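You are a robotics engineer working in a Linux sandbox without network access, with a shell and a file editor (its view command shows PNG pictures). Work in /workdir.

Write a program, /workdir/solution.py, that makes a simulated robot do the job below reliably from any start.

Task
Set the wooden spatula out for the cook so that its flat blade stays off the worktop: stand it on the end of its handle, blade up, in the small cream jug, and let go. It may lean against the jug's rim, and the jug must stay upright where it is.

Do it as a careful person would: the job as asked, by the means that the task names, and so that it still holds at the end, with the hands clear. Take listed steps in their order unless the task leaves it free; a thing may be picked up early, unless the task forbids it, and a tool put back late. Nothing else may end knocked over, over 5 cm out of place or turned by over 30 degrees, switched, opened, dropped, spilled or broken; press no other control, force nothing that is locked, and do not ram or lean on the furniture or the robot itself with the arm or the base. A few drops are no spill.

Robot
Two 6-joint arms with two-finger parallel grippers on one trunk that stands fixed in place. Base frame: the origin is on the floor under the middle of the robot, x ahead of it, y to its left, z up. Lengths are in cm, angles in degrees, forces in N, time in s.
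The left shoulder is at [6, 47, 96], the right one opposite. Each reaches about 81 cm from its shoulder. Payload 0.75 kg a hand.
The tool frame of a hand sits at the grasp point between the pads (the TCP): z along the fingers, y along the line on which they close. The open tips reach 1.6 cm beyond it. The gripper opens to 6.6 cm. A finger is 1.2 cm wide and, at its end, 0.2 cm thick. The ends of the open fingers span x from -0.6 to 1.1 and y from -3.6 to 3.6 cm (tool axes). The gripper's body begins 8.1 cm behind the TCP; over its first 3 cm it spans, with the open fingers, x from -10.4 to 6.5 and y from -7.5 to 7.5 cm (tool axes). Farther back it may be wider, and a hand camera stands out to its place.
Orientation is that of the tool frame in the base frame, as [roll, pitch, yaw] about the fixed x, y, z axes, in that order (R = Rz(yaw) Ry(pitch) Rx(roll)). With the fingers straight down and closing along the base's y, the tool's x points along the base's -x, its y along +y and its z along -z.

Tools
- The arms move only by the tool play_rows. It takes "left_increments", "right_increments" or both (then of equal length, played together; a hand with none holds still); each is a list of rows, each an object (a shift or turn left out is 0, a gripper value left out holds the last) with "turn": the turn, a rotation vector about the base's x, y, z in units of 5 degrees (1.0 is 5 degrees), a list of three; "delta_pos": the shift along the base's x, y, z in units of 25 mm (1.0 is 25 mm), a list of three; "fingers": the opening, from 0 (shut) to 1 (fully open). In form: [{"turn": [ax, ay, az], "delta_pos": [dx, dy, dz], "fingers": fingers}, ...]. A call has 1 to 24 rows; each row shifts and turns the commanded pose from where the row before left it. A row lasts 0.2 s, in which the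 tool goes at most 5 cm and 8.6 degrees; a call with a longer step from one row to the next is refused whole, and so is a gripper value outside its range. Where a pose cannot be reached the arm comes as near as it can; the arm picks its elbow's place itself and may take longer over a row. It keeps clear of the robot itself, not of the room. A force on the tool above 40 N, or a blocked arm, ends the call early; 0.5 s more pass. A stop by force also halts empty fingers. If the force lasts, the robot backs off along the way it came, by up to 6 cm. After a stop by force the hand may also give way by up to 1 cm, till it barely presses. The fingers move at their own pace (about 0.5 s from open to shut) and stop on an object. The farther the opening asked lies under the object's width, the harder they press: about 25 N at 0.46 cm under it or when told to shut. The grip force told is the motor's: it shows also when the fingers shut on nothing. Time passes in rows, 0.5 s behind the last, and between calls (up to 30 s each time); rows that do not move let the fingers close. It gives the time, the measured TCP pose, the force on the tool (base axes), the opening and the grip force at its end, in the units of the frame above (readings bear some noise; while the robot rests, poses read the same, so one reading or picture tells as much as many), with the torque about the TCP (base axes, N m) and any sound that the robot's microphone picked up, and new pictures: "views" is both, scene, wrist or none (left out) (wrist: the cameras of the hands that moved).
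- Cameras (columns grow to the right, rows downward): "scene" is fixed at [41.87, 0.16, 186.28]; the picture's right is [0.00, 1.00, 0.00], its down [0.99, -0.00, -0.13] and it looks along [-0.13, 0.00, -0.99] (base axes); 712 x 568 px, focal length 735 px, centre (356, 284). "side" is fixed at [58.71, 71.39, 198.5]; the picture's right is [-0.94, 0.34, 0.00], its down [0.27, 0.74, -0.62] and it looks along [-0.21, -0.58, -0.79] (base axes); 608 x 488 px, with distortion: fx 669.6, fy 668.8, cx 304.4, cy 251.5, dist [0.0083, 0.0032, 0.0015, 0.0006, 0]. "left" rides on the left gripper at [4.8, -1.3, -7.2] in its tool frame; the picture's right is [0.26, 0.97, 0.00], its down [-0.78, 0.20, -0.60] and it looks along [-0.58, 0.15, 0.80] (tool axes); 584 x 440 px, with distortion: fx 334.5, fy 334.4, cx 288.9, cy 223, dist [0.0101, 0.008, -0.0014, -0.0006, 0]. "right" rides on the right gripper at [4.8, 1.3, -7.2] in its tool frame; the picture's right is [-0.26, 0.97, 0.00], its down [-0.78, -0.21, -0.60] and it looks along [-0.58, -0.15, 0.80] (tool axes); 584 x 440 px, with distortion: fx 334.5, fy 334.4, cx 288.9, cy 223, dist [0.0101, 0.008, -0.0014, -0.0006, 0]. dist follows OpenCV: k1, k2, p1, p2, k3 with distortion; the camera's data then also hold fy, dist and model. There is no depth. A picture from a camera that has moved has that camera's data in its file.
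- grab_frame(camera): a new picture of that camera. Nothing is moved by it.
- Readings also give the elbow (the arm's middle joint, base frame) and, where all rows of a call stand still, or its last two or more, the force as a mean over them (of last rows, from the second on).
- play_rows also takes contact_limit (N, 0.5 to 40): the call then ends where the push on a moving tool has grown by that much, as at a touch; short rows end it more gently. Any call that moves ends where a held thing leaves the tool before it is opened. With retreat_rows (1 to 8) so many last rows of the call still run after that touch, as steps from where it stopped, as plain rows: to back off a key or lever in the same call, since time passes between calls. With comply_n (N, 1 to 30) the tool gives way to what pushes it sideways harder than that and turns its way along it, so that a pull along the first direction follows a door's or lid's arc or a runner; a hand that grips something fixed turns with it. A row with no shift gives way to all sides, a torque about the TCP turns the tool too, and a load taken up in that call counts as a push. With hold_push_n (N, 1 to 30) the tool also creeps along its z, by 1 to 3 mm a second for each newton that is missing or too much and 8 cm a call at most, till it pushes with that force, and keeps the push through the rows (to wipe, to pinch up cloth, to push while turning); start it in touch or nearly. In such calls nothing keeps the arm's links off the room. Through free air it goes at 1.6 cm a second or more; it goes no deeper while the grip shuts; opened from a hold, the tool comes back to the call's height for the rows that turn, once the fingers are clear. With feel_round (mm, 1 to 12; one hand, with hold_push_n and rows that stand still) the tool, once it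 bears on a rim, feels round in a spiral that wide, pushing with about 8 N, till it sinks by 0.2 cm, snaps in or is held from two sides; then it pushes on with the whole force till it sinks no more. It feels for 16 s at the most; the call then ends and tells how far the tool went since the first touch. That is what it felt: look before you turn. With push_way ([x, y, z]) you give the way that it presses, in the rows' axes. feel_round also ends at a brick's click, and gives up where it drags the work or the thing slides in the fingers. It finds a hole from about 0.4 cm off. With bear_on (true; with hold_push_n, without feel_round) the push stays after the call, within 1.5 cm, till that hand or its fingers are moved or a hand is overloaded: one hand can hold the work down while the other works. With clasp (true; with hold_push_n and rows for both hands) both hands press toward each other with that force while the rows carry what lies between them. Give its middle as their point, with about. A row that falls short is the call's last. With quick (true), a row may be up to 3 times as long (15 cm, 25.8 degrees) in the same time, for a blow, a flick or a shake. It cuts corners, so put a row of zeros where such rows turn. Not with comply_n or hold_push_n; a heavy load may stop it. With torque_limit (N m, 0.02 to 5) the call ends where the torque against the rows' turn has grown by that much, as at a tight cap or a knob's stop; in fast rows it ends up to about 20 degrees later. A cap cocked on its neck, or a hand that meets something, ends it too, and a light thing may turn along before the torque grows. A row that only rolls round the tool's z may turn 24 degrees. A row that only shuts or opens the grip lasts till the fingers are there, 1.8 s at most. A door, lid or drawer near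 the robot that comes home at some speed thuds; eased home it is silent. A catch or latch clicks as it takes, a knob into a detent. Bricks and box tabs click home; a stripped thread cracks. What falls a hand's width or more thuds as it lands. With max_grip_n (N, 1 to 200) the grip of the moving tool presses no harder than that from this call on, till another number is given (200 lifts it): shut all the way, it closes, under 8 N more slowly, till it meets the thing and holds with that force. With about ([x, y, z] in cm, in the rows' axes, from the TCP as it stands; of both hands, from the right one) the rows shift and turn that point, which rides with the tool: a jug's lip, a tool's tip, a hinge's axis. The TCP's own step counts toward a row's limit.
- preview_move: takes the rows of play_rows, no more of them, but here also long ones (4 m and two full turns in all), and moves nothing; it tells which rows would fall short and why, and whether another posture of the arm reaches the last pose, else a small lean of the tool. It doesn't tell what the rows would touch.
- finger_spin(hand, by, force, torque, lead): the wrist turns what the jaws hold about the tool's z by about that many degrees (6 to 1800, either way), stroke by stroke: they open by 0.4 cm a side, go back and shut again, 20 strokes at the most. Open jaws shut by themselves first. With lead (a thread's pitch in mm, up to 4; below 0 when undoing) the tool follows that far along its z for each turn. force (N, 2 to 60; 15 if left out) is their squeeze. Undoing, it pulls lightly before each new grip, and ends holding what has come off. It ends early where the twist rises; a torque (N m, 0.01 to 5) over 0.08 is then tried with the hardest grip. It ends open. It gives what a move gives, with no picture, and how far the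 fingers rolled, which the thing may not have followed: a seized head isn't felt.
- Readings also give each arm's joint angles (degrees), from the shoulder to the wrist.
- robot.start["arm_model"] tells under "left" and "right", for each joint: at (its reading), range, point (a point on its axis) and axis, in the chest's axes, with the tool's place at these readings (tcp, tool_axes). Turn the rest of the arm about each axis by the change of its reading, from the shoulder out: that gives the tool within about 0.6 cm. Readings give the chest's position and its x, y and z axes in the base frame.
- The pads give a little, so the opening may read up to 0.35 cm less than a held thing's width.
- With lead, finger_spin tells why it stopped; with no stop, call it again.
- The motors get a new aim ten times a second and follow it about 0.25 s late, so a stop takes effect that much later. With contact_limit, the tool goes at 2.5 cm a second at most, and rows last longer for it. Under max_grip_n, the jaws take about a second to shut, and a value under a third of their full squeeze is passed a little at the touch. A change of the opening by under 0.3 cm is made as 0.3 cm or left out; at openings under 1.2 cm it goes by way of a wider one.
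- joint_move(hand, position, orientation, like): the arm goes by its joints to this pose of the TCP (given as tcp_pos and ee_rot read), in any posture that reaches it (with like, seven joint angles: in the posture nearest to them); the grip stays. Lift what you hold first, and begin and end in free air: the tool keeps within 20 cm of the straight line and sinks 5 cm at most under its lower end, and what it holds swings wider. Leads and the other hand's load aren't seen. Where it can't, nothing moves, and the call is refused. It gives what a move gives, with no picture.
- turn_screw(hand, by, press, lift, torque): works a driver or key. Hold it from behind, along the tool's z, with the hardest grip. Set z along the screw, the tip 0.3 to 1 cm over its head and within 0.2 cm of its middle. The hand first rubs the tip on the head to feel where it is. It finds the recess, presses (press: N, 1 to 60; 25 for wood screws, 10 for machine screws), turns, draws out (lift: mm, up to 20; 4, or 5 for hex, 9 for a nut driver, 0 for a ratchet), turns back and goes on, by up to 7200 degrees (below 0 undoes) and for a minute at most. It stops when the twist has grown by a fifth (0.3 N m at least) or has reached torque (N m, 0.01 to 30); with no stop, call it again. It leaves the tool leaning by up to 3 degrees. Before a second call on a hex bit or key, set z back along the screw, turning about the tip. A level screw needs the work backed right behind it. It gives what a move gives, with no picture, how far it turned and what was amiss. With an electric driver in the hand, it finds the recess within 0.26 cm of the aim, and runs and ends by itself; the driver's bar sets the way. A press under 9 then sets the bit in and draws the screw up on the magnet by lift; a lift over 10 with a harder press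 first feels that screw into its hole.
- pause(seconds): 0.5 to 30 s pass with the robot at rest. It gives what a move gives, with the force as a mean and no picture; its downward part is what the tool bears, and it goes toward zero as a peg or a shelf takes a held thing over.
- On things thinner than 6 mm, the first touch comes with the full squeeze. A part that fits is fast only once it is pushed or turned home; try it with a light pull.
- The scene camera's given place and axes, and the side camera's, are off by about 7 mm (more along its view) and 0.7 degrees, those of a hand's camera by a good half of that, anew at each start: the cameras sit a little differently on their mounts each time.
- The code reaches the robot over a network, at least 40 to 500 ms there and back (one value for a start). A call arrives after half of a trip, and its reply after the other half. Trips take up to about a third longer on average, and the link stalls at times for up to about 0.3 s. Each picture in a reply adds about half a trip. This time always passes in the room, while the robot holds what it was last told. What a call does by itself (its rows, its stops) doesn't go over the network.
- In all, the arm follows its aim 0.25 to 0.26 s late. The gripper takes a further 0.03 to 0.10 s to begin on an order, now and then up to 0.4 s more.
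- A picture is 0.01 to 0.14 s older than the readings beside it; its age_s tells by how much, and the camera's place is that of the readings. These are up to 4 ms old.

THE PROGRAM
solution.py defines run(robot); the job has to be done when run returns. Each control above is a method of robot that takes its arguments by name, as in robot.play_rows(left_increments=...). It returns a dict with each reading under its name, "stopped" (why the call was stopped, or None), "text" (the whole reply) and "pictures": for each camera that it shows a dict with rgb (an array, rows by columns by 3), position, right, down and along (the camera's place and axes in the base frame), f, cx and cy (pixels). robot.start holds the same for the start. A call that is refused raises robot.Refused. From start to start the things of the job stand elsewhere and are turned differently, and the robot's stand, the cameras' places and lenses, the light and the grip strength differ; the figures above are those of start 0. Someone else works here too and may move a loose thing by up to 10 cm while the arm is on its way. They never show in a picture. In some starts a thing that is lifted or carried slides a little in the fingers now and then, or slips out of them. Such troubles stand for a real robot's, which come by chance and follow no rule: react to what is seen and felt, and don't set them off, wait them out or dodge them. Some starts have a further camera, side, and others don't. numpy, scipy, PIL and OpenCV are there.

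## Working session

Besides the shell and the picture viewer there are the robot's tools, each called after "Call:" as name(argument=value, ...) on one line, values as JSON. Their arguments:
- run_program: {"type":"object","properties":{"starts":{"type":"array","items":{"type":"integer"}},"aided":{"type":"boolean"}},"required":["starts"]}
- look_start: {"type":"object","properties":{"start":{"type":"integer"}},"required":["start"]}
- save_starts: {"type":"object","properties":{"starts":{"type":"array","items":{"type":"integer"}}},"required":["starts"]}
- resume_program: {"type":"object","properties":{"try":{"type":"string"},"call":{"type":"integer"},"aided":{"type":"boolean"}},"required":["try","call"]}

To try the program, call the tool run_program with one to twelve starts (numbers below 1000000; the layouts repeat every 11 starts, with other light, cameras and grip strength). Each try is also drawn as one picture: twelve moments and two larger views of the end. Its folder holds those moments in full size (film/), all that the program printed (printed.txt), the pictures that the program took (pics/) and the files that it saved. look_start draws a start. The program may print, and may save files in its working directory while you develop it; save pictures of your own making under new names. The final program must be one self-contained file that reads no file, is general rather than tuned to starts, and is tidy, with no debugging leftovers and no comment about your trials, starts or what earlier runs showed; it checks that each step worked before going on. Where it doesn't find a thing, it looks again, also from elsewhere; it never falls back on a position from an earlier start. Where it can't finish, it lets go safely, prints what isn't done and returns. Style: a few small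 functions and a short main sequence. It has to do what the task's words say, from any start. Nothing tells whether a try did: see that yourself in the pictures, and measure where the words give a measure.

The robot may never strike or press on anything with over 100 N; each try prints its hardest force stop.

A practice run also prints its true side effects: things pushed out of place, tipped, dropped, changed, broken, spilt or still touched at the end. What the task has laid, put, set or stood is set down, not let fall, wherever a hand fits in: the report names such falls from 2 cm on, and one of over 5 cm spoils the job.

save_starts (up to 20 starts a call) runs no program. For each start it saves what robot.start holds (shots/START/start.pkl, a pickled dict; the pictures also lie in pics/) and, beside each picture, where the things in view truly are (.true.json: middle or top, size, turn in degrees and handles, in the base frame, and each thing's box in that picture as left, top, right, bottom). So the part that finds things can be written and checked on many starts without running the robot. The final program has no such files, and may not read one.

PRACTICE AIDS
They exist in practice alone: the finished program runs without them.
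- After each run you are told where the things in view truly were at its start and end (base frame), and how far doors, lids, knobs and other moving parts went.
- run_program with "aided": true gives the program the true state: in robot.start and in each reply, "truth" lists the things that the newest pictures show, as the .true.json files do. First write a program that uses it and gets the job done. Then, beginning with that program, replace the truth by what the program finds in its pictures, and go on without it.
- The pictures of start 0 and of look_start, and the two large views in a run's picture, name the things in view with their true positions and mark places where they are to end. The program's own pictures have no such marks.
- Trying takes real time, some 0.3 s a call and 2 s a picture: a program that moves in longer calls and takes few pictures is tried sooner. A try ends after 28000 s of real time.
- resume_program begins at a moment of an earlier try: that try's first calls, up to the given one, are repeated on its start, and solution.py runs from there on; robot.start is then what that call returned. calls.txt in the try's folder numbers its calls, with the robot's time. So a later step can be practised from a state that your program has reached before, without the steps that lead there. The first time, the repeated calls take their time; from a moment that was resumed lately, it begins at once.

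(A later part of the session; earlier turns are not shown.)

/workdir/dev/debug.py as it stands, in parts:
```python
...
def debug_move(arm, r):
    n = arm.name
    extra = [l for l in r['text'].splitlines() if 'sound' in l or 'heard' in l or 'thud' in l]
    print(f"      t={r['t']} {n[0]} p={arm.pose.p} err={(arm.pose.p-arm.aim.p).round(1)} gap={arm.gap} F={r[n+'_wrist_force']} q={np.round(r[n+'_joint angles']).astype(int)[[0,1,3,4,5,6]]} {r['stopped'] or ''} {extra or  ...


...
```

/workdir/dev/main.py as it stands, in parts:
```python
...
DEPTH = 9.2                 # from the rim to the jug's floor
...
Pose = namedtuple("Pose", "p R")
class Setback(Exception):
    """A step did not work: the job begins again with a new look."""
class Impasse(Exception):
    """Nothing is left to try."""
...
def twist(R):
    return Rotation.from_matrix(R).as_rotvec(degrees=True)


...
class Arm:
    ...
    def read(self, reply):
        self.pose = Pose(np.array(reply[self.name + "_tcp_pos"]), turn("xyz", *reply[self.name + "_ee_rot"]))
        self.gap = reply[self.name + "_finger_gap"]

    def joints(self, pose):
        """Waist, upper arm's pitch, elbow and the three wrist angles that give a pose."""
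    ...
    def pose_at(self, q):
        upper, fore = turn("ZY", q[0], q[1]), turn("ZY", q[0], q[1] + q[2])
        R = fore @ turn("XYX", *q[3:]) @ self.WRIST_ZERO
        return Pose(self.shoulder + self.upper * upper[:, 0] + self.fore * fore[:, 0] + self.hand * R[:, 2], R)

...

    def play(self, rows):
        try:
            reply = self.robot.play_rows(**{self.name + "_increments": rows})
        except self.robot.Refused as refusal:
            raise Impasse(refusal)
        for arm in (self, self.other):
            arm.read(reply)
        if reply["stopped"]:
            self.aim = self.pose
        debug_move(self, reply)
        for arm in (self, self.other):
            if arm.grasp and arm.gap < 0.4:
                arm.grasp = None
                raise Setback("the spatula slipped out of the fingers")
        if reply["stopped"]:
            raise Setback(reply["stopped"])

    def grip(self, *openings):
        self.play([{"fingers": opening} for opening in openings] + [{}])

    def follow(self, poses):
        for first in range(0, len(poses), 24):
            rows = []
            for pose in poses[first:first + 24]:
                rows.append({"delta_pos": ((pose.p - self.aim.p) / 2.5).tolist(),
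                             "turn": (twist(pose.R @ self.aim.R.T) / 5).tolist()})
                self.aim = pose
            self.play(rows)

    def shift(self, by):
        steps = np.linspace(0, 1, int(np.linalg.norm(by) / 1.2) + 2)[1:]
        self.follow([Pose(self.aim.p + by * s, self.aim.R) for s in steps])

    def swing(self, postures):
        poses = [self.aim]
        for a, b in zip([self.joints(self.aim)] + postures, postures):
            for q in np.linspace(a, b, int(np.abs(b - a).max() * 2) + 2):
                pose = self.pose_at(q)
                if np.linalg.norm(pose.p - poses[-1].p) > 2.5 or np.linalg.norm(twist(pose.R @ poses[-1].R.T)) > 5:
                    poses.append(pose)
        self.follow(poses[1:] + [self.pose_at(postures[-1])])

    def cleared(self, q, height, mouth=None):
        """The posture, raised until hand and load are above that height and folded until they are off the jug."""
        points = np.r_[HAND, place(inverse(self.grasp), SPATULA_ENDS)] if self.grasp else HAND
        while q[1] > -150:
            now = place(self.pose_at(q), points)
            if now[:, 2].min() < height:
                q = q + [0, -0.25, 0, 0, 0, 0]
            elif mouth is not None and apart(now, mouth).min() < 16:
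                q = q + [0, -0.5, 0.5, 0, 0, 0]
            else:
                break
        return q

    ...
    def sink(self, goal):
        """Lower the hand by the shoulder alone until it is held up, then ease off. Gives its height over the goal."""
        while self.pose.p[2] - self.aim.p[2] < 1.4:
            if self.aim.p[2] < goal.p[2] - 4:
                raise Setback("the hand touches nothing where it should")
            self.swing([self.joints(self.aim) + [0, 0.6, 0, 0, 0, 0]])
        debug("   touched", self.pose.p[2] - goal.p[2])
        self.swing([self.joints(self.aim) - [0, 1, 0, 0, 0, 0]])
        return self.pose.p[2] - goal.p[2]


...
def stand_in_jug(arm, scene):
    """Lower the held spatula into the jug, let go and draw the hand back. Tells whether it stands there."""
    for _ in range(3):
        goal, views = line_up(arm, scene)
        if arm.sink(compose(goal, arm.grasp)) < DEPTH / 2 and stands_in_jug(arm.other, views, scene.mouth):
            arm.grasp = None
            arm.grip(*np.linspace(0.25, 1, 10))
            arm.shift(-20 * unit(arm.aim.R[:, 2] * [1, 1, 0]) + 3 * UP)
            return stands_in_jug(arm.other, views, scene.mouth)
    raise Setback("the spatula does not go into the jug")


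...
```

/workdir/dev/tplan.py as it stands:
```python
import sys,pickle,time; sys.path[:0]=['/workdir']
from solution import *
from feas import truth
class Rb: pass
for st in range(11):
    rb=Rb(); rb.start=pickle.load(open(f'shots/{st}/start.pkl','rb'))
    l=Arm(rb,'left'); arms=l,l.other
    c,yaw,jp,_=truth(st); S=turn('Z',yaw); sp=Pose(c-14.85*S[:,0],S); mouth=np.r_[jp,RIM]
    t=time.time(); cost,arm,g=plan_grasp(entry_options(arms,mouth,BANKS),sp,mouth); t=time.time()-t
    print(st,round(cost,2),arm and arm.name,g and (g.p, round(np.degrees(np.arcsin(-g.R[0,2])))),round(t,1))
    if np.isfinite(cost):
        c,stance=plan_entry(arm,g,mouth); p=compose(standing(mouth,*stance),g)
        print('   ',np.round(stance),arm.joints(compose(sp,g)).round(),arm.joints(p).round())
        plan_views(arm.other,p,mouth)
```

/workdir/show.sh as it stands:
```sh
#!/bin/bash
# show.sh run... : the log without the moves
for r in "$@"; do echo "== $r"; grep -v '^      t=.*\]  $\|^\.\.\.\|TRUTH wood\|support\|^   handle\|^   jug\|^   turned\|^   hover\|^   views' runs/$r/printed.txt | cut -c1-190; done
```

```bash
cd /workdir && grep -v 'support\|^   handle\|^   jug' runs/012_start10/printed.txt | cut -c1-175 | sed -n 5,135p
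```

```text
      t=6.0 r p=[ 26.55 -11.66 111.81] err=[-0.  0.  0.] gap=6.59 F=[-1.8, -2.0, -2.3] q=[ 60  12  63   0 106  60]  
      t=9.8 r p=[ 28.74 -38.03 116.42] err=[-0.2 -0.2  1. ] gap=6.59 F=[1.0, 1.5, 6.7] q=[  6 -22  94  20 106 -45]  
plan 2.0 left [16.   -0.29  1.01] [53.58 26.58 92.85] -94.42 [ 40.48 -18.49 102.3 ]
      t=33.8 l p=[ 28.75  37.89 115.77] err=[-0.2  0.   0.3] gap=6.59 F=[-1.1, 0.2, 0.9] q=[  7 -22  95  19 104 -44]  
      t=35.0 l p=[ 28.76  37.89 115.77] err=[-0.2  0.   0.3] gap=6.59 F=[-1.9, 0.1, 0.1] q=[  7 -22  95  19 104 -44]  
      t=40.7 l p=[ 49.19  17.31 111.13] err=[-0.3  0.1 -0.3] gap=6.59 F=[-16.0, 13.1, -10.9] q=[ 37  20  57  -6  82 104]  
      t=42.9 l p=[ 51.6   10.96 104.3 ] err=[-0.  -0.1 -0. ] gap=6.59 F=[-5.9, 5.5, 0.3] q=[ 42  32  49 -10  77 129]  
   wrist 3 0.44 [-0.29 -0.71  0.  ] 0.75
      t=45.6 l p=[51.36 11.03 98.45] err=[-0.   0.   0.3] gap=6.59 F=[1.5, -0.3, 3.9] q=[ 42  36  52 -10  76 130]  
   wrist 1.5 0.41 [0.39 0.18 0.  ] 0.0
   TRUTH wooden spatula [46.6, 7.7, 92.9] -92.0 0
      t=47.9 l p=[51.3  10.89 96.44] err=[-0.3  0.3 -0.2] gap=6.59 F=[-19.8, 18.7, -6.2] q=[ 42  38  52 -10  76 130]  
   TRUTH wooden spatula [45.2, 6.6, 92.9] -90.0 0
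      t=49.3 l p=[51.28 10.75 96.43] err=[-0.3  0.2 -0.2] gap=4.0 F=[-17.1, 15.5, -6.0] q=[ 42  39  52 -10  77 130]  
      t=50.3 l p=[51.29 10.73 95.89] err=[-0.3  0.2 -0.2] gap=4.0 F=[-17.0, 14.4, -4.5] q=[ 42  39  52 -10  77 130]  
      t=51.3 l p=[51.33 10.71 95.29] err=[-0.2  0.1 -0.1] gap=4.0 F=[-17.0, 15.5, -4.3] q=[ 42  40  51 -10  77 130]  
      t=52.3 l p=[51.34 10.69 94.86] err=[-0.2  0.1  0. ] gap=4.0 F=[-9.9, 8.3, -0.1] q=[ 42  40  51 -10  77 130]  
      t=53.3 l p=[51.38 10.64 94.43] err=[-0.2  0.1  0.2] gap=4.0 F=[-4.3, 2.1, 3.0] q=[ 42  41  51 -10  76 130]  
      t=54.4 l p=[51.36 10.61 94.37] err=[-0.2  0.   0.8] gap=3.96 F=[-6.2, 4.9, 7.1] q=[ 42  41  51 -10  77 130]  
      t=55.4 l p=[51.36 10.6  94.37] err=[-0.1 -0.   1.4] gap=3.96 F=[-7.6, 6.0, 9.5] q=[ 42  41  51 -10  77 130]  
      t=56.3 l p=[51.38 10.59 94.36] err=[-0.1 -0.1  2. ] gap=4.0 F=[-19.2, 17.0, 9.0] q=[ 42  41  50 -10  77 130]  
   touched 0.5
      t=57.3 l p=[51.4  10.58 94.36] err=[-0.1 -0.   1. ] gap=4.0 F=[7.9, -8.2, 16.0] q=[ 42  41  50 -10  77 130]  
      t=58.7 l p=[51.37 10.58 94.02] err=[-0.1 -0.   0.6] gap=1.8 F=[6.0, -5.7, 13.2] q=[ 42  42  51 -10  77 130]  
      t=59.7 l p=[51.37 10.57 94.02] err=[-0.1 -0.1  1.2] gap=1.8 F=[-4.2, 2.5, 11.6] q=[ 42  42  51 -10  77 130]  
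      t=60.7 l p=[51.39 10.57 94.02] err=[-0.1 -0.1  1.8] gap=1.84 F=[0.1, -1.2, 17.3] q=[ 42  42  51 -11  77 130]  
   touched 0.16
      t=61.9 l p=[51.36 10.58 94.03] err=[-0.1 -0.   0.8] gap=1.76 F=[-4.0, 3.4, 8.9] q=[ 42  42  51 -10  77 130]  
      t=63.3 l p=[51.36 10.59 93.72] err=[-0.1 -0.   0.5] gap=0.0 F=[4.3, -4.4, 10.0] q=[ 42  42  51 -11  77 130]  
      t=64.7 l p=[52.13 10.73 94.37] err=[0.6 0.1 1.2] gap=3.82 F=[13.7, -8.4, 10.4] q=[ 42  41  51 -11  76 130]  
Setback: the fingers did not shut on the handle
      t=67.2 l p=[ 50.33  11.66 109.15] err=[ 0.3 -0.3 -2.4] gap=4.0 F=[2.1, -0.5, -5.6] q=[ 42  26  51 -10  77 130]  
      t=72.9 l p=[ 34.38  35.84 114.11] err=[ 0.5 -0.1 -0. ] gap=4.0 F=[12.9, -4.0, 7.8] q=[ 13 -12  88  14 100 -19]  
      t=74.7 l p=[ 28.78  37.92 116.29] err=[-0.2  0.1  0.8] gap=4.0 F=[0.9, -1.0, 6.3] q=[  7 -23  95  18 104 -44]  
      t=75.7 r p=[ 28.88 -38.08 115.99] err=[-0.  -0.3  0.6] gap=6.59 F=[-0.8, 0.1, 0.2] q=[  6 -21  94  20 105 -45]  
      t=77.2 r p=[ 28.54 -38.11 115.79] err=[-0.4 -0.3  0.4] gap=6.59 F=[-11.7, -0.6, -11.6] q=[  6 -22  95  20 105 -45]  
plan 1.85 right [18.36 -0.27  0.95] [45.66 21.48 92.85] -90.77 [ 40.6  -17.95 102.3 ]
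      t=103.1 r p=[ 28.76 -38.11 115.98] err=[-0.1 -0.3  0.6] gap=6.59 F=[-3.2, -0.1, -1.1] q=[  6 -21  94  20 105 -45]  
      t=104.1 r p=[ 28.76 -38.11 115.98] err=[-0.1 -0.3  0.6] gap=6.59 F=[-3.1, 0.4, -0.8] q=[  6 -21  94  20 105 -45]  
      t=109.1 r p=[ 44.7    2.46 104.  ] err=[-0.1 -0.3 -0. ] gap=6.59 F=[-7.8, -11.2, -0.9] q=[ 52  35  48   2  64 -41]  
   wrist 3 0.46 [-3.15 -0.44 -0.  ] -0.75
      t=111.8 r p=[44.58  5.91 97.6 ] err=[-0.2 -0.4 -0.2] gap=6.59 F=[-17.8, -24.6, -7.4] q=[ 54  49  33   0  70 -38]  
   wrist 1.5 0.47 [-0.65  0.13  0.  ] 0.0
      t=114.0 r p=[44.81  6.48 96.07] err=[-0.1 -0.5 -0.3] gap=6.59 F=[-20.2, -29.5, -7.5] q=[ 54  53  28   0  73 -38]  
      t=115.4 r p=[44.8   6.53 96.1 ] err=[-0.1 -0.4 -0.3] gap=4.0 F=[-20.2, -27.7, -6.6] q=[ 54  53  27   0  73 -38]  
      t=116.4 r p=[44.81  6.56 95.56] err=[-0.1 -0.4 -0.2] gap=4.0 F=[-17.3, -25.4, -5.5] q=[ 54  54  27   0  73 -38]  
      t=117.4 r p=[44.83  6.64 95.19] err=[-0.1 -0.3  0.2] gap=4.0 F=[-0.1, 0.9, 7.7] q=[ 54  55  26   0  73 -38]  
      t=118.3 r p=[44.84  6.66 95.19] err=[-0.1 -0.3  0.9] gap=4.0 F=[15.1, 19.6, 17.8] q=[ 54  55  25   0  74 -38]  
      t=119.4 r p=[44.81  6.64 95.18] err=[-0.1 -0.3  1.6] gap=3.96 F=[-17.8, -25.0, 1.7] q=[ 54  55  26   0  73 -38]  
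   touched 1.38
      t=120.4 r p=[44.83  6.65 95.19] err=[-0.1 -0.3  0.4] gap=3.96 F=[11.7, 16.1, 14.8] q=[ 54  55  26   0  74 -38]  
      t=121.4 r p=[44.71  6.58 95.  ] err=[0. 0. 0.] gap=2.56 F=[-15.9, -23.2, -7.1] q=[ 54  55  27   0  74 -38] stopped in row 1 (right hand): the force on the tool passed it
Setback: stopped in row 1 (right hand): the force on the tool passed its limit at 40 N (the readings are from after the stop); the commanded pose is now the measured one
      t=122.4 l p=[ 28.76  37.95 115.91] err=[-0.2  0.1  0.4] gap=4.0 F=[-1.8, 0.0, -0.7] q=[  7 -22  95  19 104 -44]  
      t=123.9 l p=[ 28.53  37.87 116.17] err=[-0.4  0.   0.7] gap=4.0 F=[-1.4, -0.4, 4.4] q=[  7 -23  95  19 104 -44]  
      t=126.4 r p=[ 44.05   5.62 110.6 ] err=[ 0.3  0.4 -0.4] gap=2.56 F=[6.5, 7.8, 3.8] q=[ 54  45  18   0  78 -38]  
      t=132.2 r p=[ 25.78 -36.81 115.66] err=[-0.2  0.2  1.5] gap=2.56 F=[-9.0, -0.2, -13.0] q=[ 12 -28 100  17 102 -42]  
      t=133.6 r p=[ 28.76 -37.62 116.93] err=[-0.1  0.2  1.5] gap=2.56 F=[-9.5, 0.9, -14.1] q=[  7 -22  93  19 105 -43]  
plan 1.81 right [18.36 -0.27  0.95] [45.23 20.78 92.85] -90.31 [ 40.56 -17.94 102.3 ]
      t=157.7 r p=[ 28.91 -37.62 117.1 ] err=[0.  0.2 1.7] gap=6.59 F=[-1.4, -1.5, 0.7] q=[  7 -22  92  19 105 -43]  
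      t=158.7 r p=[ 28.91 -37.62 117.1 ] err=[0.  0.2 1.7] gap=6.59 F=[-1.0, -1.1, 0.2] q=[  7 -22  92  19 105 -43]  
      t=163.8 r p=[ 44.55   2.22 105.56] err=[0.  0.2 1.4] gap=6.59 F=[-5.7, -8.3, -0.6] q=[ 52  32  52   1  60 -41]  
   wrist 3 0.44 [-3.86 -0.31  0.  ] -1.5
      t=166.6 r p=[44.68  6.32 98.58] err=[0.1 0.  0.8] gap=6.59 F=[-20.3, -31.8, -9.3] q=[ 54  48  34  -1  68 -37]  
   wrist 1.5 0.45 [-0.1   0.15  0.  ] 0.0
      t=168.9 r p=[44.8   6.43 97.46] err=[0.1 0.  1.1] gap=6.59 F=[-0.8, -2.5, 4.2] q=[ 54  50  32  -2  69 -36]  
      t=170.4 r p=[44.8   6.44 97.22] err=[0.1 0.  0.8] gap=3.96 F=[-21.0, -29.1, -8.5] q=[ 54  50  32  -2  70 -36]  
      t=171.3 r p=[44.81  6.5  96.79] err=[0.1 0.1 1.1] gap=3.96 F=[-7.9, -13.1, 0.4] q=[ 54  50  32  -2  69 -36]  
      t=172.4 r p=[44.77  6.51 95.94] err=[0.  0.1 0.9] gap=3.96 F=[7.1, 10.4, 6.2] q=[ 54  51  32  -1  69 -36]  
      t=173.4 r p=[44.74  6.53 95.55] err=[0.  0.1 1.2] gap=3.96 F=[-0.3, -0.3, 5.2] q=[ 54  51  33  -1  69 -36]  
      t=174.4 r p=[44.71  6.46 95.23] err=[0.  0.1 1.6] gap=3.96 F=[0.6, 1.9, 8.6] q=[ 54  52  33  -1  69 -36]  
   touched 1.43
      t=175.4 r p=[44.7   6.43 95.55] err=[-0.   0.   0.8] gap=3.96 F=[-2.2, -3.2, 2.0] q=[ 54  52  32  -1  70 -36]  
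      t=176.8 r p=[44.69  6.4  95.52] err=[-0.  -0.   0.7] gap=1.76 F=[-20.9, -29.0, -8.3] q=[ 54  52  32  -1  70 -36]  
      t=177.8 r p=[44.71  6.47 94.94] err=[-0.   0.1  0.9] gap=1.76 F=[-5.8, -9.4, -0.2] q=[ 54  52  33  -1  69 -36]  
      t=178.8 r p=[44.69  6.42 94.87] err=[-0.   0.   1.5] gap=1.76 F=[-13.8, -20.2, 0.0] q=[ 54  52  33  -1  69 -36]  
   touched 1.07
      t=179.7 r p=[44.75  6.47 94.98] err=[0.  0.1 0.4] gap=1.76 F=[6.8, 9.8, 5.3] q=[ 54  52  32  -2  69 -36]  
      t=181.1 r p=[44.76  6.43 94.96] err=[0.  0.  0.4] gap=1.04 F=[-16.0, -22.0, -0.1] q=[ 54  52  32  -2  69 -36]  
   entry 0.2 (np.float64(40.08345338227243), -8)
   views ((90, 20, 43), (150, 20, 37))
   TRUTH wooden spatula [45.6, 6.8, 96.8] -90.0 3
      t=182.9 r p=[44.74  6.55 98.88] err=[0. 0. 0.] gap=1.04 F=[4.0, 6.7, 6.6] q=[ 54  49  32  -1  69 -36] stopped in row 4 (right hand): the force on the tool passed its lim
Setback: stopped in row 4 (right hand): the force on the tool passed its limit at 40 N (the readings are from after the stop); the commanded pose is now the measured one
      t=184.0 l p=[ 28.67  37.84 115.88] err=[-0.3 -0.   0.4] gap=4.0 F=[-0.2, 0.5, 0.1] q=[  7 -22  95  19 104 -44]  
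      t=185.4 l p=[ 28.46  37.95 116.11] err=[-0.5  0.1  0.6] gap=4.0 F=[-3.1, -0.5, -1.5] q=[  7 -23  95  19 104 -44]  
   TRUTH wooden spatula [45.5, 6.7, 98.5] -90.0 5
      t=186.8 r p=[ 44.64   6.35 100.5 ] err=[0. 0. 0.] gap=1.04 F=[4.0, 6.4, 7.6] q=[ 54  47  33  -2  69 -36] stopped in row 3 (right hand): the force on the tool passed its 
Setback: stopped in row 3 (right hand): the force on the tool passed its limit at 40 N (the readings are from after the stop); the commanded pose is now the measured one
   TRUTH wooden spatula [45.4, 6.7, 98.2] -90.0 4
      t=187.8 l p=[ 28.48  37.98 116.08] err=[-0.5  0.1  0.6] gap=4.0 F=[-0.8, 0.9, -1.2] q=[  7 -23  95  19 104 -44]  
      t=189.2 l p=[ 28.32  38.   116.29] err=[-0.7  0.2  0.8] gap=4.0 F=[-0.6, -1.6, 5.6] q=[  7 -24  95  19 104 -44]  
   TRUTH wooden spatula [45.0, 5.9, 106.9] -90.0 12
      t=191.1 r p=[ 44.08   5.3  108.93] err=[ 0.6  0.5 -3.5] gap=1.04 F=[3.1, 4.8, -6.5] q=[ 54  39  33  -2  69 -36]  
   TRUTH wooden spatula [29.0, -37.8, 114.0] -121.0 28
      t=196.3 r p=[ 28.97 -37.88 115.96] err=[ 0.1 -0.1  0.5] gap=1.04 F=[1.2, 1.6, 5.6] q=[  8 -22  95  18 104 -44]  
   spot (np.float64(1.666331596873267), Pose(p=array([42.58, 26.62, 92.85]), R=array([[-0.17,  0.98,  0.  ],
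       [-0.98, -0.17,  0.  ],
       [ 0.  ,  0.  ,  1.  ]])))
      t=219.4 r p=[ 28.94 -37.93 115.64] err=[ 0.  -0.1  0.2] gap=1.04 F=[-2.0, -0.4, -0.5] q=[  7 -22  95  18 104 -44]  
   TRUTH wooden spatula [40.2, 8.7, 97.1] -99.0 4
      t=225.1 r p=[39.35  8.49 99.09] err=[ 0.2 -0.1 -0. ] gap=1.04 F=[4.2, 6.1, 8.0] q=[ 62  45  39  -9  68 -20]  
   TRUTH wooden spatula [40.2, 8.7, 96.0] -99.0 4
      t=226.0 r p=[39.35  8.52 98.08] err=[ 0.2 -0.1  0. ] gap=1.04 F=[3.7, 6.9, 7.5] q=[ 62  46  39  -9  68 -20]  
   TRUTH wooden spatula [40.2, 8.7, 95.1] -99.0 3
      t=227.0 r p=[39.31  8.55 97.16] err=[ 0.2 -0.1 -0.2] gap=1.04 F=[-5.1, -9.8, 0.0] q=[ 62  46  39  -9  68 -20]  
   TRUTH wooden spatula [40.1, 8.6, 94.1] -99.0 3
      t=228.0 r p=[39.28  8.47 96.15] err=[ 0.1 -0.2 -0.5] gap=1.04 F=[-17.3, -31.4, -9.2] q=[ 62  47  39  -9  68 -20]  
   TRUTH wooden spatula [40.2, 8.6, 93.3] -99.0 3
      t=229.0 r p=[39.32  8.5  95.35] err=[ 0.2 -0.1 -0.6] gap=1.04 F=[-16.6, -31.8, -7.6] q=[ 62  48  39  -9  68 -20]  
   TRUTH wooden spatula [40.2, 8.6, 93.0] -99.0 3
      t=230.0 r p=[39.31  8.54 95.06] err=[ 0.2 -0.1 -0.3] gap=1.04 F=[-8.9, -16.6, -1.8] q=[ 62  48  39  -9  68 -20]  
      t=231.0 r p=[39.35  8.61 94.97] err=[ 0.2 -0.   0.3] gap=1.04 F=[5.5, 10.9, 10.5] q=[ 62  48  39  -9  68 -20]  
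      t=232.0 r p=[39.35  8.64 94.85] err=[0.2 0.  0.9] gap=1.04 F=[-13.2, -22.4, 0.8] q=[ 62  48  39  -9  67 -20]  
      t=233.0 r p=[39.36  8.67 94.83] err=[0.2 0.1 1.5] gap=1.04 F=[-4.4, -9.4, 9.7] q=[ 62  48  39  -9  67 -20]  
   touched 1.03
      t=234.0 r p=[39.37  8.66 94.84] err=[0.2 0.1 0.4] gap=1.04 F=[1.7, 4.9, 8.9] q=[ 62  48  39  -9  67 -20]  
      t=235.6 r p=[40.08  8.4  95.2 ] err=[ 0.9 -0.2  0.8] gap=3.82 F=[6.7, 7.5, 10.5] q=[ 61  48  39  -9  67 -20]  
      t=236.6 l p=[ 28.42  38.01 116.03] err=[-0.6  0.2  0.5] gap=4.0 F=[-0.6, -0.5, -0.2] q=[  7 -23  96  19 104 -44]  
      t=238.0 l p=[ 28.27  37.96 116.16] err=[-0.7  0.1  0.7] gap=4.0 F=[-2.8, 1.2, 0.8] q=[  7 -24  96  19 104 -44]  
      t=239.8 r p=[39.16  8.44 97.67] err=[0. 0. 0.] gap=3.92 F=[-9.6, -17.9, -2.9] q=[ 62  45  40  -9  67 -19] stopped in row 4 (right hand): the force on the tool passed its
Setback: stopped in row 4 (right hand): the force on the tool passed its limit at 40 N (the readings are from after the stop); the commanded pose is now the measured one
      t=240.8 l p=[ 28.23  37.97 116.14] err=[-0.7  0.1  0.7] gap=4.0 F=[-3.4, -0.5, -2.9] q=[  7 -24  96  19 104 -44]  
      t=242.2 l p=[ 28.09  37.93 116.31] err=[-0.9  0.1  0.8] gap=4.0 F=[-4.6, 2.0, -2.3] q=[  7 -24  96  19 104 -44]  
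      t=244.2 r p=[ 38.79   7.5  107.75] err=[ 0.4  0.5 -3. ] gap=3.92 F=[0.1, 0.0, -9.2] q=[ 62  36  40  -9  68 -19]  
      t=249.8 r p=[ 28.86 -37.84 115.73] err=[-0.  -0.   0.3] gap=3.92 F=[-10.8, 0.1, -13.3] q=[  7 -22  95  19 104 -44]  
plan 0.92 left [18.    0.    1.05] [42.72 23.35 92.85] -99.11 [ 40.61 -17.93 102.3 ]
      t=274.7 l p=[ 28.14  37.81 116.29] err=[-0.8 -0.   0.8] gap=6.59 F=[-1.7, 1.7, 0.9] q=[  7 -24  96  19 104 -44]  
      t=275.7 l p=[ 28.14  37.8  116.29] err=[-0.8 -0.   0.8] gap=6.59 F=[-0.7, 2.0, 1.3] q=[  7 -24  96  19 104 -44]  
      t=279.9 l p=[ 38.74   6.04 104.  ] err=[-0.8  0.1  0.5] gap=6.59 F=[-4.3, 7.0, -1.0] q=[ 51  26  58   0  84 -48]  
   wrist 3 0.34 [ 0.02 -1.1   0.  ] -0.75
```

```bash
cd /workdir && python3 - <<'EOF'
s=open('dev/main.py').read()
a=s.index("    def play(self, rows):"); b=s.index("    def cleared(")
s=s[:a]+'''    def play(self, rows):
        """Tells whether the rows ran to their end. In a nearly straight arm, friction alone can read as a force and
        stop them; any other stop is a setback."""
        try:
            reply = self.robot.play_rows(**{self.name + "_increments": rows})
        except self.robot.Refused as refusal:
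            raise Impasse(refusal)
        for arm in (self, self.other):
            arm.read(reply)
        if reply["stopped"]:
            self.aim = self.pose
        debug_move(self, reply)
        for arm in (self, self.other):
            if arm.grasp and arm.gap < 0.4:
                arm.grasp = None
                raise Setback("the spatula slipped out of the fingers")
        if reply["stopped"] and self.joints(self.pose)[2] > 55:
            raise Setback(reply["stopped"])
        return not reply["stopped"]

    def grip(self, *openings):
        rows = [{"fingers": opening} for opening in openings] + [{}]
        if not (self.play(rows) or self.play(rows[-2:])):
            raise Setback("the fingers are held up")

    def follow(self, poses):
        rows = [{"delta_pos": ((b.p - a.p) / 2.5).tolist(), "turn": (twist(b.R @ a.R.T) / 5).tolist()}
                for a, b in zip([self.aim] + poses, poses)]
        self.aim = poses[-1]
        return self.play(rows)

    def path(self, postures, pace):
        """The tool's poses, one for each row, on the way through the postures."""
        poses = [self.aim]
        for a, b in zip([self.joints(self.aim)] + postures, postures):
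            for q in np.linspace(a, b, int(np.abs(b - a).max() * 2) + 2):
                pose, last = self.pose_at(q), poses[-1]
                if max(np.linalg.norm(pose.p - last.p) / 2.5, np.linalg.norm(twist(pose.R @ last.R.T)) / 5) > pace:
                    poses.append(pose)
        return poses[1:] + [self.pose_at(postures[-1])]

    def swing(self, postures, pace=1):
        for _ in range(6):
            poses = self.path(postures, pace)
            if all(self.follow(poses[first:first + 24]) for first in range(0, len(poses), 24)):
                return
            postures = postures[np.abs(postures - self.joints(self.pose)).max(1).argmin():]
        raise Setback("the arm is held up")

    def shift(self, by):
        self.swing([self.joints(Pose(self.aim.p + by * part, self.aim.R)) for part in np.linspace(0.1, 1, 10)], 0.4)

'''+s[b:]
s=s.replace('''        while self.pose.p[2] - self.aim.p[2] < 1.4:
            if self.aim.p[2] < goal.p[2] - 4:
                raise Setback("the hand touches nothing where it should")
            self.swing([self.joints(self.aim) + [0, 0.6, 0, 0, 0, 0]])
''','''        before = np.inf
        while self.pose.p[2] - self.aim.p[2] < 1.4 or before - self.pose.p[2] > 0.15:
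            if self.aim.p[2] < goal.p[2] - 4:
                raise Setback("the hand touches nothing where it should")
            before = self.pose.p[2]
            self.swing([self.joints(self.aim) + [0, 0.6, 0, 0, 0, 0]])
''')
s=s.replace("< DEPTH / 2 and stands_in_jug","< 2 and stands_in_jug")
open('dev/main.py','w').write(s)
EOF
cat > dev/inject_right.py <<'EOF'


_eo = entry_options
def entry_options(arms, mouth, banks):
    return _eo([a for a in arms if a.name == 'right'], mouth, banks)
EOF
cat dev/main.py dev/debug.py dev/inject_right.py > solution.py; python3 dev/tplan.py
```

```text
0 inf None None 1.5
1 inf None None 1.3
2 inf None None 1.3
3 inf None None 1.2
4 inf None None 1.1
5 inf None None 1.1
6 2.03 right (array([18.36,  0.  ,  0.99]), 20) 1.1
    [68.  8.] [ 55. -33.  33.   8.  72. -24.] [ 30. -94. 116.  99.  37.  69.]
   views ((90, 20, 37), (160, 20, 37))
7 inf None None 1.3
8 inf None None 1.3
9 inf None None 1.1
10 inf None None 1.1
```

Call:
run_program(starts=[6,9,10], aided=true)

```text
start 6: the program ran to its end; ended at 162 s after 85 calls; force stops 0; side effects: none; picture: runs/013_start6/film.png
truly, at the start (base frame, cm): wooden spatula middle [39.9, 8.9, 92.9], turned -102.0 degrees; milk jug top [36.8, -13.0, 93.1], turned -95.0 degrees; milk jug middle [36.6, -14.8, 97.3], turned -95.0 degrees; clear clip box middle [69.0, -9.6, 96.9], turned -90.0 degrees
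truly, at the end (base frame, cm): wooden spatula middle [39.3, -9.5, 106.6], turned 54.0 degrees; milk jug top [36.8, -13.0, 93.1], turned -95.0 degrees; milk jug middle [36.6, -14.8, 97.3], turned -95.0 degrees; grey-blue bowl middle [70.0, -32.6, 96.5], turned -90.0 degrees; small baking tray middle [73.5, 21.4, 93.5], turned -88.0 degrees; clear clip box middle [69.0, -9.6, 96.9], turned -90.0 degrees
truly, parts that move: cutlery drawer slides from 0 (shut) to 420 (open) mm: 0 at the start, 0 to 0 on the way, 0 at the end
  12  64  36  95 -56]  
      t=143.6 l p=[ 12.14  -2.91 115.36] err=[-0.1  0.1  0.5] gap=6.6 F=[0.8, 3.8, 2.8] q=[ 94  15  59 -29  84  68]  
   jug [0.62, 0.58] [ 36.38 -13.39 103.05]
   handle 3.89 [ 37.16 -11.1  110.08] [0.08 0.21 0.98]
   TRUTH wooden spatula [39.3, -9.5, 106.6] 54.0 64
      t=148.6 r p=[ 37.43 -13.1  108.41] err=[-0.2 -0.2  0.4] gap=6.6 F=[1.8, 0.6, 6.5] q=[ 37  -9 116  63  28 110]  
      t=153.3 r p=[ 29.63 -31.26 111.22] err=[ 0.2 -0.1  0.2] gap=6.6 F=[9.8, 3.5, 3.3] q=[ -1 -38 133  62  66 102]  
   jug [0.61, 0.56] [ 36.38 -13.39 103.04]
   handle 4.33 [ 37.61  -8.73 108.98] [0.12 0.4  0.91]
      t=156.3 l p=[ 12.04  -3.   115.07] err=[-0.2  0.   0.2] gap=6.6 F=[1.7, 5.7, -1.1] q=[ 94  16  59 -29  84  68]  
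      t=161.0 l p=[ 36.97  14.7  115.57] err=[-0.3  0.2  0.7] gap=6.6 F=[1.0, -0.9, 5.4] q=[ 31  11  64  36  95 -56]  
   jug [0.47, 0.43] [ 36.07 -12.6  102.62]
   handle 4.42 [ 40.19 -12.24 108.96] [0.36 0.02 0.93]
Done: the spatula stands in the jug.
............................................................................................................................................................................................................................................................................................................................................................................................................................................................................................................................................................................................................................................................................................................................................................................................................................................................................................................................................................................................................................................................................................................................................................................................................................................................................................................................................................................................................................................................................................................................................................

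start 9: the program ran to its end; ended at 355 s after 173 calls; force stops 0; side effects: none; picture: runs/013_start9/film.png
truly, at the start (base frame, cm): wooden spatula middle [40.3, 13.4, 92.9], turned -68.0 degrees; milk jug top [48.0, -10.9, 93.1], turned -123.0 degrees; milk jug middle [47.0, -12.4, 97.3], turned -123.0 degrees; clear clip box middle [69.0, -7.3, 96.9], turned -90.0 degrees
truly, at the end (base frame, cm): wooden spatula middle [50.7, -6.7, 106.2], turned 58.0 degrees; milk jug top [48.0, -10.9, 93.1], turned -124.0 degrees; milk jug middle [47.0, -12.4, 97.3], turned -124.0 degrees; grey-blue bowl middle [70.0, -30.3, 96.5], turned -90.0 degrees; small baking tray middle [73.5, 23.7, 93.5], turned -88.0 degrees; clear clip box middle [69.0, -7.3, 96.9], turned -90.0 degrees
truly, parts that move: cutlery drawer slides from 0 (shut) to 420 (open) mm: 0 at the start, 0 to 0 on the way, 0 at the end; front lid clip turns from 0 (shut) to 90 (open) degrees: 0 at the start, 0 to 0 on the way, 0 at the end; left lid clip turns from 0 (shut) to 90 (open) degrees: 0 at the start, 0 to 0 on the way, 0 at the end
2  36  96 -51]  
      t=336.6 l p=[ 24.1   -0.23 115.51] err=[-0.   0.2  0.7] gap=3.96 F=[1.1, 1.8, 2.6] q=[ 77  11  65 -22  75  54]  
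   jug [0.62, 0.58] [ 47.84  -9.6  103.14]
   handle 4.32 [ 48.53  -7.52 110.25] [0.06 0.18 0.98]
   TRUTH wooden spatula [50.7, -6.7, 106.2] 58.0 63
      t=342.3 r p=[ 48.06 -10.56 111.92] err=[-0.1 -0.3  0.3] gap=6.55 F=[-2.3, -1.3, 1.1] q=[ 31   7  94  65  31 -75]  
      t=347.0 r p=[ 38.67 -27.8  114.38] err=[ 0.4 -0.1 -0.2] gap=6.55 F=[13.1, 4.3, 2.7] q=[  7 -22 119  68  55 -84]  
   jug [0.64, 0.6] [ 47.83  -9.59 103.14]
   handle 3.8 [ 49.01  -4.2  108.58] [0.12 0.46 0.88]
      t=350.1 l p=[ 24.06  -0.29 115.17] err=[-0.1  0.1  0.3] gap=3.96 F=[-1.2, 4.9, 0.2] q=[ 77  11  65 -22  75  54]  
      t=354.3 l p=[ 44.4   17.03 115.23] err=[-0.1  0.1  0.4] gap=3.96 F=[-10.6, 4.1, -4.3] q=[ 24  20  52  36  97 -51]  
   jug [0.54, 0.5] [ 48.54  -9.41 102.7 ]
   handle 4.37 [ 53.64  -7.82 108.31] [0.43 0.11 0.9 ]
Done: the spatula stands in the jug.
............................................................................................................................................................................................................................................................................................................................................................................................................................................................................................................................................................................................................................................................................................................................................................................................................................................................................................................................................................................................................................................................................................................................................................................................................................................................................................................................................................................................................................................................................................................................................................

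start 10: the program ran to its end; ended at 884 s after 457 calls; force stops 0; side effects: none; picture: runs/013_start10/film.png
truly, at the start (base frame, cm): wooden spatula middle [52.2, 12.1, 92.9], turned -94.0 degrees; milk jug top [40.4, -18.6, 93.1], turned 142.0 degrees; milk jug middle [39.0, -17.5, 97.3], turned 142.0 degrees; hob three zone key middle [43.9, 96.0, 92.9], slid to -0.0 (shut 0.0, open 0.2); hob two zone key middle [43.9, 100.0, 92.9], slid to -0.0 (shut 0.0, open 0.2); oven function knob middle [33.9, 83.7, 74.9], turned to 135.0 degrees (shut 0.0, open 315.0); hob one zone key middle [43.9, 104.0, 92.9], slid to -0.0 (shut 0.0, open 0.2)
truly, at the end (base frame, cm): wooden spatula middle [42.1, -14.7, 106.6], turned 63.0 degrees; milk jug top [40.4, -18.6, 93.1], turned 142.0 degrees; milk jug middle [38.9, -17.5, 97.3], turned 142.0 degrees; clear clip box middle [69.0, -7.3, 96.9], turned -90.0 degrees; small baking tray middle [73.5, 23.7, 93.5], turned -88.0 degrees; grey-blue bowl middle [70.0, -30.3, 96.5], turned -90.0 degrees
truly, parts that move: hob three zone key slides from 0 (shut) to 2 (open) mm: -0 at the start, -0 to -0 on the way, -0 at the end; hob two zone key slides from 0 (shut) to 2 (open) mm: -0 at the start, -0 to -0 on the way, -0 at the end; oven function knob turns from 0 (shut) to 315 (open) degrees: 135 at the start, 135 to 135 on the way, 135 at the end; hob one zone key slides from 0 (shut) to 2 (open) mm: -0 at the start, -0 to -0 on the way, -0 at the end; front lid clip turns from 0 (shut) to 90 (open) degrees: 0 at the start, 0 to 0 on the way, 0 at the end; left lid clip turns from 0 (shut) to 90 (open) degrees: 0 at the start, 0 to 0 on the way, 0 at the end; cutlery drawer slides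 from 0 (shut) to 420 (open) mm: 0 at the start, 0 to 0 on the way, 0 at the end
6 102 -52]  
      t=865.7 l p=[ 17.38  -4.51 115.74] err=[-0.1  0.1  0.9] gap=3.96 F=[-0.6, 1.9, 3.9] q=[ 86  18  54 -22  80  51]  
   jug [0.67, 0.63] [ 39.15 -17.52 100.56]
   handle 4.4 [ 39.67 -16.55 107.88] [0.06 0.11 0.99]
   TRUTH wooden spatula [42.1, -14.7, 106.6] 63.0 65
      t=871.5 r p=[ 39.55 -18.3  112.93] err=[-0.6 -0.   0.6] gap=6.55 F=[-0.6, 0.9, 4.2] q=[ 27 -14 116  65  34 -74]  
      t=876.1 r p=[ 30.15 -35.87 115.88] err=[-0.2 -0.2  0.5] gap=6.55 F=[12.0, -0.1, 5.2] q=[-18 -38 127  66  80 -82]  
   jug [0.68, 0.63] [ 39.15 -17.53 100.55]
   handle 4.36 [ 40.83 -12.94 106.39] [0.17 0.41 0.9 ]
      t=878.9 l p=[ 17.36  -4.64 115.45] err=[-0.1  0.   0.6] gap=3.96 F=[-0.9, 5.1, -0.3] q=[ 86  18  54 -22  80  51]  
      t=883.4 l p=[ 40.4   14.45 118.04] err=[-0.2  0.1  1.2] gap=3.96 F=[-0.3, -0.7, 4.2] q=[ 30  20  46  36 102 -52]  
   jug [0.46, 0.41] [ 38.17 -18.73 104.06]
   handle 4.26 [ 41.94 -18.55 110.58] [0.33 0.01 0.94]
Done: the spatula stands in the jug.
........................................................................................................................................................................................................................................................................................................................................................................................................................................................................................................................................................................................................................................................................................................................................................................................................................................................................................................................................................................................................................................................................................................................................................................................................................................................................................................................................................................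....................................................................................................................................................................................
```

```bash
cd /workdir && ./show.sh 013_start6 013_start9 013_start10 | grep -v '^       \['
```

```text
== 013_start6
   TRUTH milk jug [36.6, -14.8, 97.3] -95.0 0
plan 2.06 right [18.36 -0.27  0.95] [42.34 23.87 92.85] -102.03 [ 37.25 -12.14 102.3 ]
   wrist 3 0.46 [-2.64  0.17  0.  ] -2.25
   wrist 1.5 0.49 [-0.13  0.12  0.  ] 0.0
   touched 0.78
   touched 0.48
   entry 0.21 (np.float64(48.12903029740955), -8)
   sight [-1.89 -1.8  10.59] misfit 0.11 axis [-0.22 -0.07  0.97]
   TRUE offset [-1.64 -1.75 10.48] error [-0.25 -0.05  0.11] axis error [ 0.67 -0.44  0.12]
   L [15.71 -0.34  0.89]
   off course [0.85 0.49 0.  ]
   sight [-1.3  -1.18  3.98] misfit 0.01 axis [-0.15 -0.06  0.99]
   TRUE offset [-1.26 -1.19  4.03] error [-0.04  0.01 -0.06] axis error [ 0.04 -0.43 -0.02]
   L [15.93 -0.42  0.83]
   off course [-0.13 -0.18  0.  ]
   touched -0.1
Done: the spatula stands in the jug.
== 013_start9
   TRUTH milk jug [47.0, -12.4, 97.3] -123.0 0
plan inf None None [35.07 27.82 92.85] -66.92 [ 49.29  -9.42 102.3 ]
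   wrist 3 0.37 [ 0.75 -0.84  0.  ] 1.5
   wrist 1.5 0.55 [9.46 5.82 0.  ] -1.5
Setback: the spatula is not where it was seen
plan inf None None [43.61 22.48 92.85] -68.57 [ 49.21  -9.89 102.3 ]
   wrist 3 0.28 [ 0.65 -1.15  0.  ] 1.5
   wrist 1.5 0.34 [0.46 0.19 0.  ] 0.0
   touched 0.13
   touched 0.13
   spot (np.float64(50.055213168646794), Pose(p=array([44.57, 30.86, 92.85]), R=array([[ 0.5 ,  0.87,  0.  ],
   touched 0.16
plan inf None None [45.37 32.25 92.85] -61.99 [ 49.21  -9.87 102.3 ]
   wrist 3 0.33 [ 0.67 -0.9   0.  ] 1.5
   wrist 1.5 0.35 [0.2 0.1 0. ] 0.75
   touched 0.12
   touched 0.07
   spot (np.float64(0.983690172254408), Pose(p=array([38.58, 20.62, 92.85]), R=array([[-0.17,  0.98,  0.  ],
   touched 0.01
plan 0.8 right [18.36  0.    0.99] [39.38 23.   92.85] -101.64 [ 49.31  -9.41 102.3 ]
   wrist 3 0.54 [ 1.85 -0.29  0.  ] 0.75
   wrist 1.5 0.4 [0. 0. 0.] 0.0
   touched 0.56
   touched 0.53
   entry 0.2 (np.float64(60.96479212095325), -8)
   sight [-1.4  -0.85  6.82] misfit 0.15 axis [-0.1   0.03  0.99]
   TRUE offset [-1.8  -0.72  6.75] error [ 0.4  -0.13  0.07] axis error [1.08 0.12 0.11]
   L [19.44 -0.1   0.92]
   off course [0.11 0.36 0.  ]
   sight [-1.53 -0.72  4.37] misfit 0.01 axis [-0.13 -0.02  0.99]
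   TRUE offset [-1.79 -0.59  4.45] error [ 0.27 -0.12 -0.08] axis error [ 2.07 -0.35  0.29]
   L [19.4  -0.18  0.85]
   off course [-0.46  0.18  0.  ]
   touched -0.1
Done: the spatula stands in the jug.
== 013_start10
   TRUTH milk jug [39.0, -17.5, 97.3] 142.0 0
plan inf None None [53.59 26.59 92.85] -94.42 [ 40.44 -18.41 102.3 ]
   wrist 3 0.37 [ 0.76 -0.78  0.  ] -0.75
   wrist 1.5 0.23 [-7.77  4.21  0.  ] 7.5
Setback: the spatula is not where it was seen
plan inf None None [57.06 33.16 92.85] -88.42 [ 40.48 -18.51 102.3 ]
   wrist 3 0.26 [-0.23 -1.28  0.  ] 2.25
   wrist 1.5 0.34 [-0.33  0.3   0.  ] -1.5
   touched 0.71
   touched 0.34
   spot (np.float64(50.025653439769236), Pose(p=array([54.58, 26.62, 92.85]), R=array([[-0.17,  0.98,  0.  ],
   touched 0.66
plan inf None None [55.87 26.21 92.85] -102.62 [ 40.63 -17.91 102.3 ]
   wrist 3 0.23 [ 0.03 -1.11  0.  ] -0.75
   wrist 1.5 0.32 [0.2  0.16 0.  ] 2.25
   touched 0.79
   touched 0.41
   spot (np.float64(50.00277130575101), Pose(p=array([54.58, 26.62, 92.85]), R=array([[-0.17,  0.98,  0.  ],
      t=176.3 l p=[ 49.33   9.76 108.53] err=[0. 0. 0.] gap=0.0 F=[-3.6, 2.7, -3.8] q=[ 40  21  62   2  63 -63] stopped in row 7 (left hand): the held thing left the tool; the commanded pose
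Setback: the spatula slipped out of the fingers
plan inf None None [57.07 25.97 92.85] -107.94 [ 40.6  -17.95 102.3 ]
   wrist 3 0.24 [ 1.29 -1.14  0.  ] 1.5
   wrist 1.5 0.32 [-0.1   0.18  0.  ] 0.0
   touched 0.83
   touched 0.45
   spot (np.float64(50.0210014649164), Pose(p=array([54.58, 26.62, 92.85]), R=array([[-0.17,  0.98,  0.  ],
   touched 0.39
plan inf None None [55.51 26.63 92.85] -101.71 [ 40.6  -17.94 102.3 ]
   wrist 3 0.23 [ 0.05 -1.18  0.  ] 0.75
   wrist 1.5 0.32 [-0.07  0.34  0.  ] 0.0
   touched 0.81
   touched 0.4
   spot (np.float64(50.00710805356502), Pose(p=array([54.58, 26.62, 92.85]), R=array([[-0.17,  0.98,  0.  ],
      t=317.8 l p=[ 49.97  10.3  106.53] err=[0. 0. 0.] gap=0.0 F=[-11.5, 9.8, -6.7] q=[ 39  23  63   2  63 -63] stopped in row 6 (left hand): the held thing left the tool; the commanded pos
Setback: the spatula slipped out of the fingers
plan inf None None [57.15 26.75 92.85] -106.46 [ 40.6  -17.95 102.3 ]
   wrist 3 0.26 [ 1.56 -1.33  0.  ] 3.75
   wrist 1.5 0.3 [-0.41  0.18  0.  ] -0.75
   touched 0.82
   touched 0.43
   spot (np.float64(50.01182844179778), Pose(p=array([54.58, 26.62, 92.85]), R=array([[-0.17,  0.98,  0.  ],
      t=376.1 l p=[ 49.96   9.44 104.1 ] err=[0. 0. 0.] gap=0.0 F=[-7.0, 4.9, -4.4] q=[ 40  25  63   2  63 -66] stopped in row 5 (left hand): the held thing left the tool; the commanded pose
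Setback: the spatula slipped out of the fingers
plan inf None None [56.58 26.7  92.85] -105.45 [ 40.61 -17.94 102.3 ]
   wrist 3 0.28 [ 1.49 -1.25  0.  ] 3.0
   wrist 1.5 0.31 [-0.42  0.23  0.  ] -0.75
   touched 0.8
   touched 0.42
   spot (np.float64(50.01007221388031), Pose(p=array([54.58, 26.62, 92.85]), R=array([[-0.17,  0.98,  0.  ],
      t=439.6 l p=[ 49.12   9.92 108.83] err=[0. 0. 0.] gap=0.0 F=[-4.0, 3.5, -3.4] q=[ 40  21  62   2  64 -66] stopped in row 6 (left hand): the held thing left the tool; the commanded pose
Setback: the spatula slipped out of the fingers
plan inf None None [58.06 25.31 92.85] -112.21 [ 40.61 -17.99 102.3 ]
   wrist 3 0.28 [ 1.45 -1.26  0.  ] 0.75
   wrist 1.5 0.33 [-0.31  0.25  0.  ] 0.0
   touched 0.58
   touched 0.2
   spot (np.float64(50.03797292095995), Pose(p=array([59.43, 24.86, 92.85]), R=array([[-0.5 ,  0.87,  0.  ],
   touched 0.3
plan inf None None [60.27 24.69 92.85] -121.99 [ 40.62 -17.97 102.3 ]
   wrist 3 0.28 [ 0.64 -0.98  0.  ] 0.75
   wrist 1.5 0.33 [-0.35  0.2   0.  ] 0.0
   touched 0.61
   touched 0.25
   spot (np.float64(50.00891796666674), Pose(p=array([59.43, 24.86, 92.85]), R=array([[-0.5 ,  0.87,  0.  ],
      t=579.2 l p=[ 48.31  10.98 110.08] err=[0. 0. 0.] gap=0.0 F=[-3.4, 1.7, -2.7] q=[ 41  19  63  -3  66 -79] stopped in row 7 (left hand): the held thing left the tool; the commanded pose
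Setback: the spatula slipped out of the fingers
plan inf None None [60.52 20.51 92.85] -134.28 [ 40.63 -17.9  102.3 ]
   wrist 3 0.35 [ 1.62 -0.62  0.  ] 0.75
   wrist 1.5 0.33 [-0.38  0.16  0.  ] 0.75
   touched 0.64
   touched 0.29
   spot (np.float64(50.019607832944445), Pose(p=array([59.38, 15.55, 92.85]), R=array([[-0.77,  0.64,  0.  ],
   touched 0.33
plan inf None None [60.42 15.68 92.85] -141.55 [ 40.63 -17.96 102.3 ]
   wrist 3 0.34 [ 1.19 -0.71 -0.  ] 0.75
   wrist 1.5 0.32 [-0.39  0.11  0.  ] 0.75
   touched 0.7
   touched 0.35
   spot (np.float64(2.70837799232024), Pose(p=array([61.95,  5.08, 92.85]), R=array([[-0.94,  0.34,  0.  ],
   touched 0.45
plan 1.36 right [18.36  0.    0.99] [62.82  5.02 92.85] -161.46 [ 40.58 -17.95 102.3 ]
   wrist 3 0.49 [ 0.92 -0.14  0.  ] -0.75
   wrist 1.5 0.41 [-0.14  0.2   0.  ] 0.0
   touched 0.44
   touched 0.37
   entry 0.22 (np.float64(60.054816539173245), -8)
   sight [-1.45 -1.22  7.43] misfit 0.02 axis [-0.27  0.01  0.96]
   TRUE offset [-1.79 -1.27  7.46] error [ 0.34  0.06 -0.03] axis error [2.34 0.32 0.7 ]
   L [19.69 -0.03  0.93]
   off course [0.63 0.24 0.  ]
   sight [-1.71 -0.65  4.97] misfit 0.27 axis [-0.23 -0.03  0.97]
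   TRUE offset [-2.06 -0.65  4.78] error [ 0.35 -0.    0.18] axis error [1.56 1.09 0.44]
   L [19.58 -0.07  0.91]
   off course [-0.22  0.39  0.  ]
   touched 0.37
Done: the spatula stands in the jug.
```

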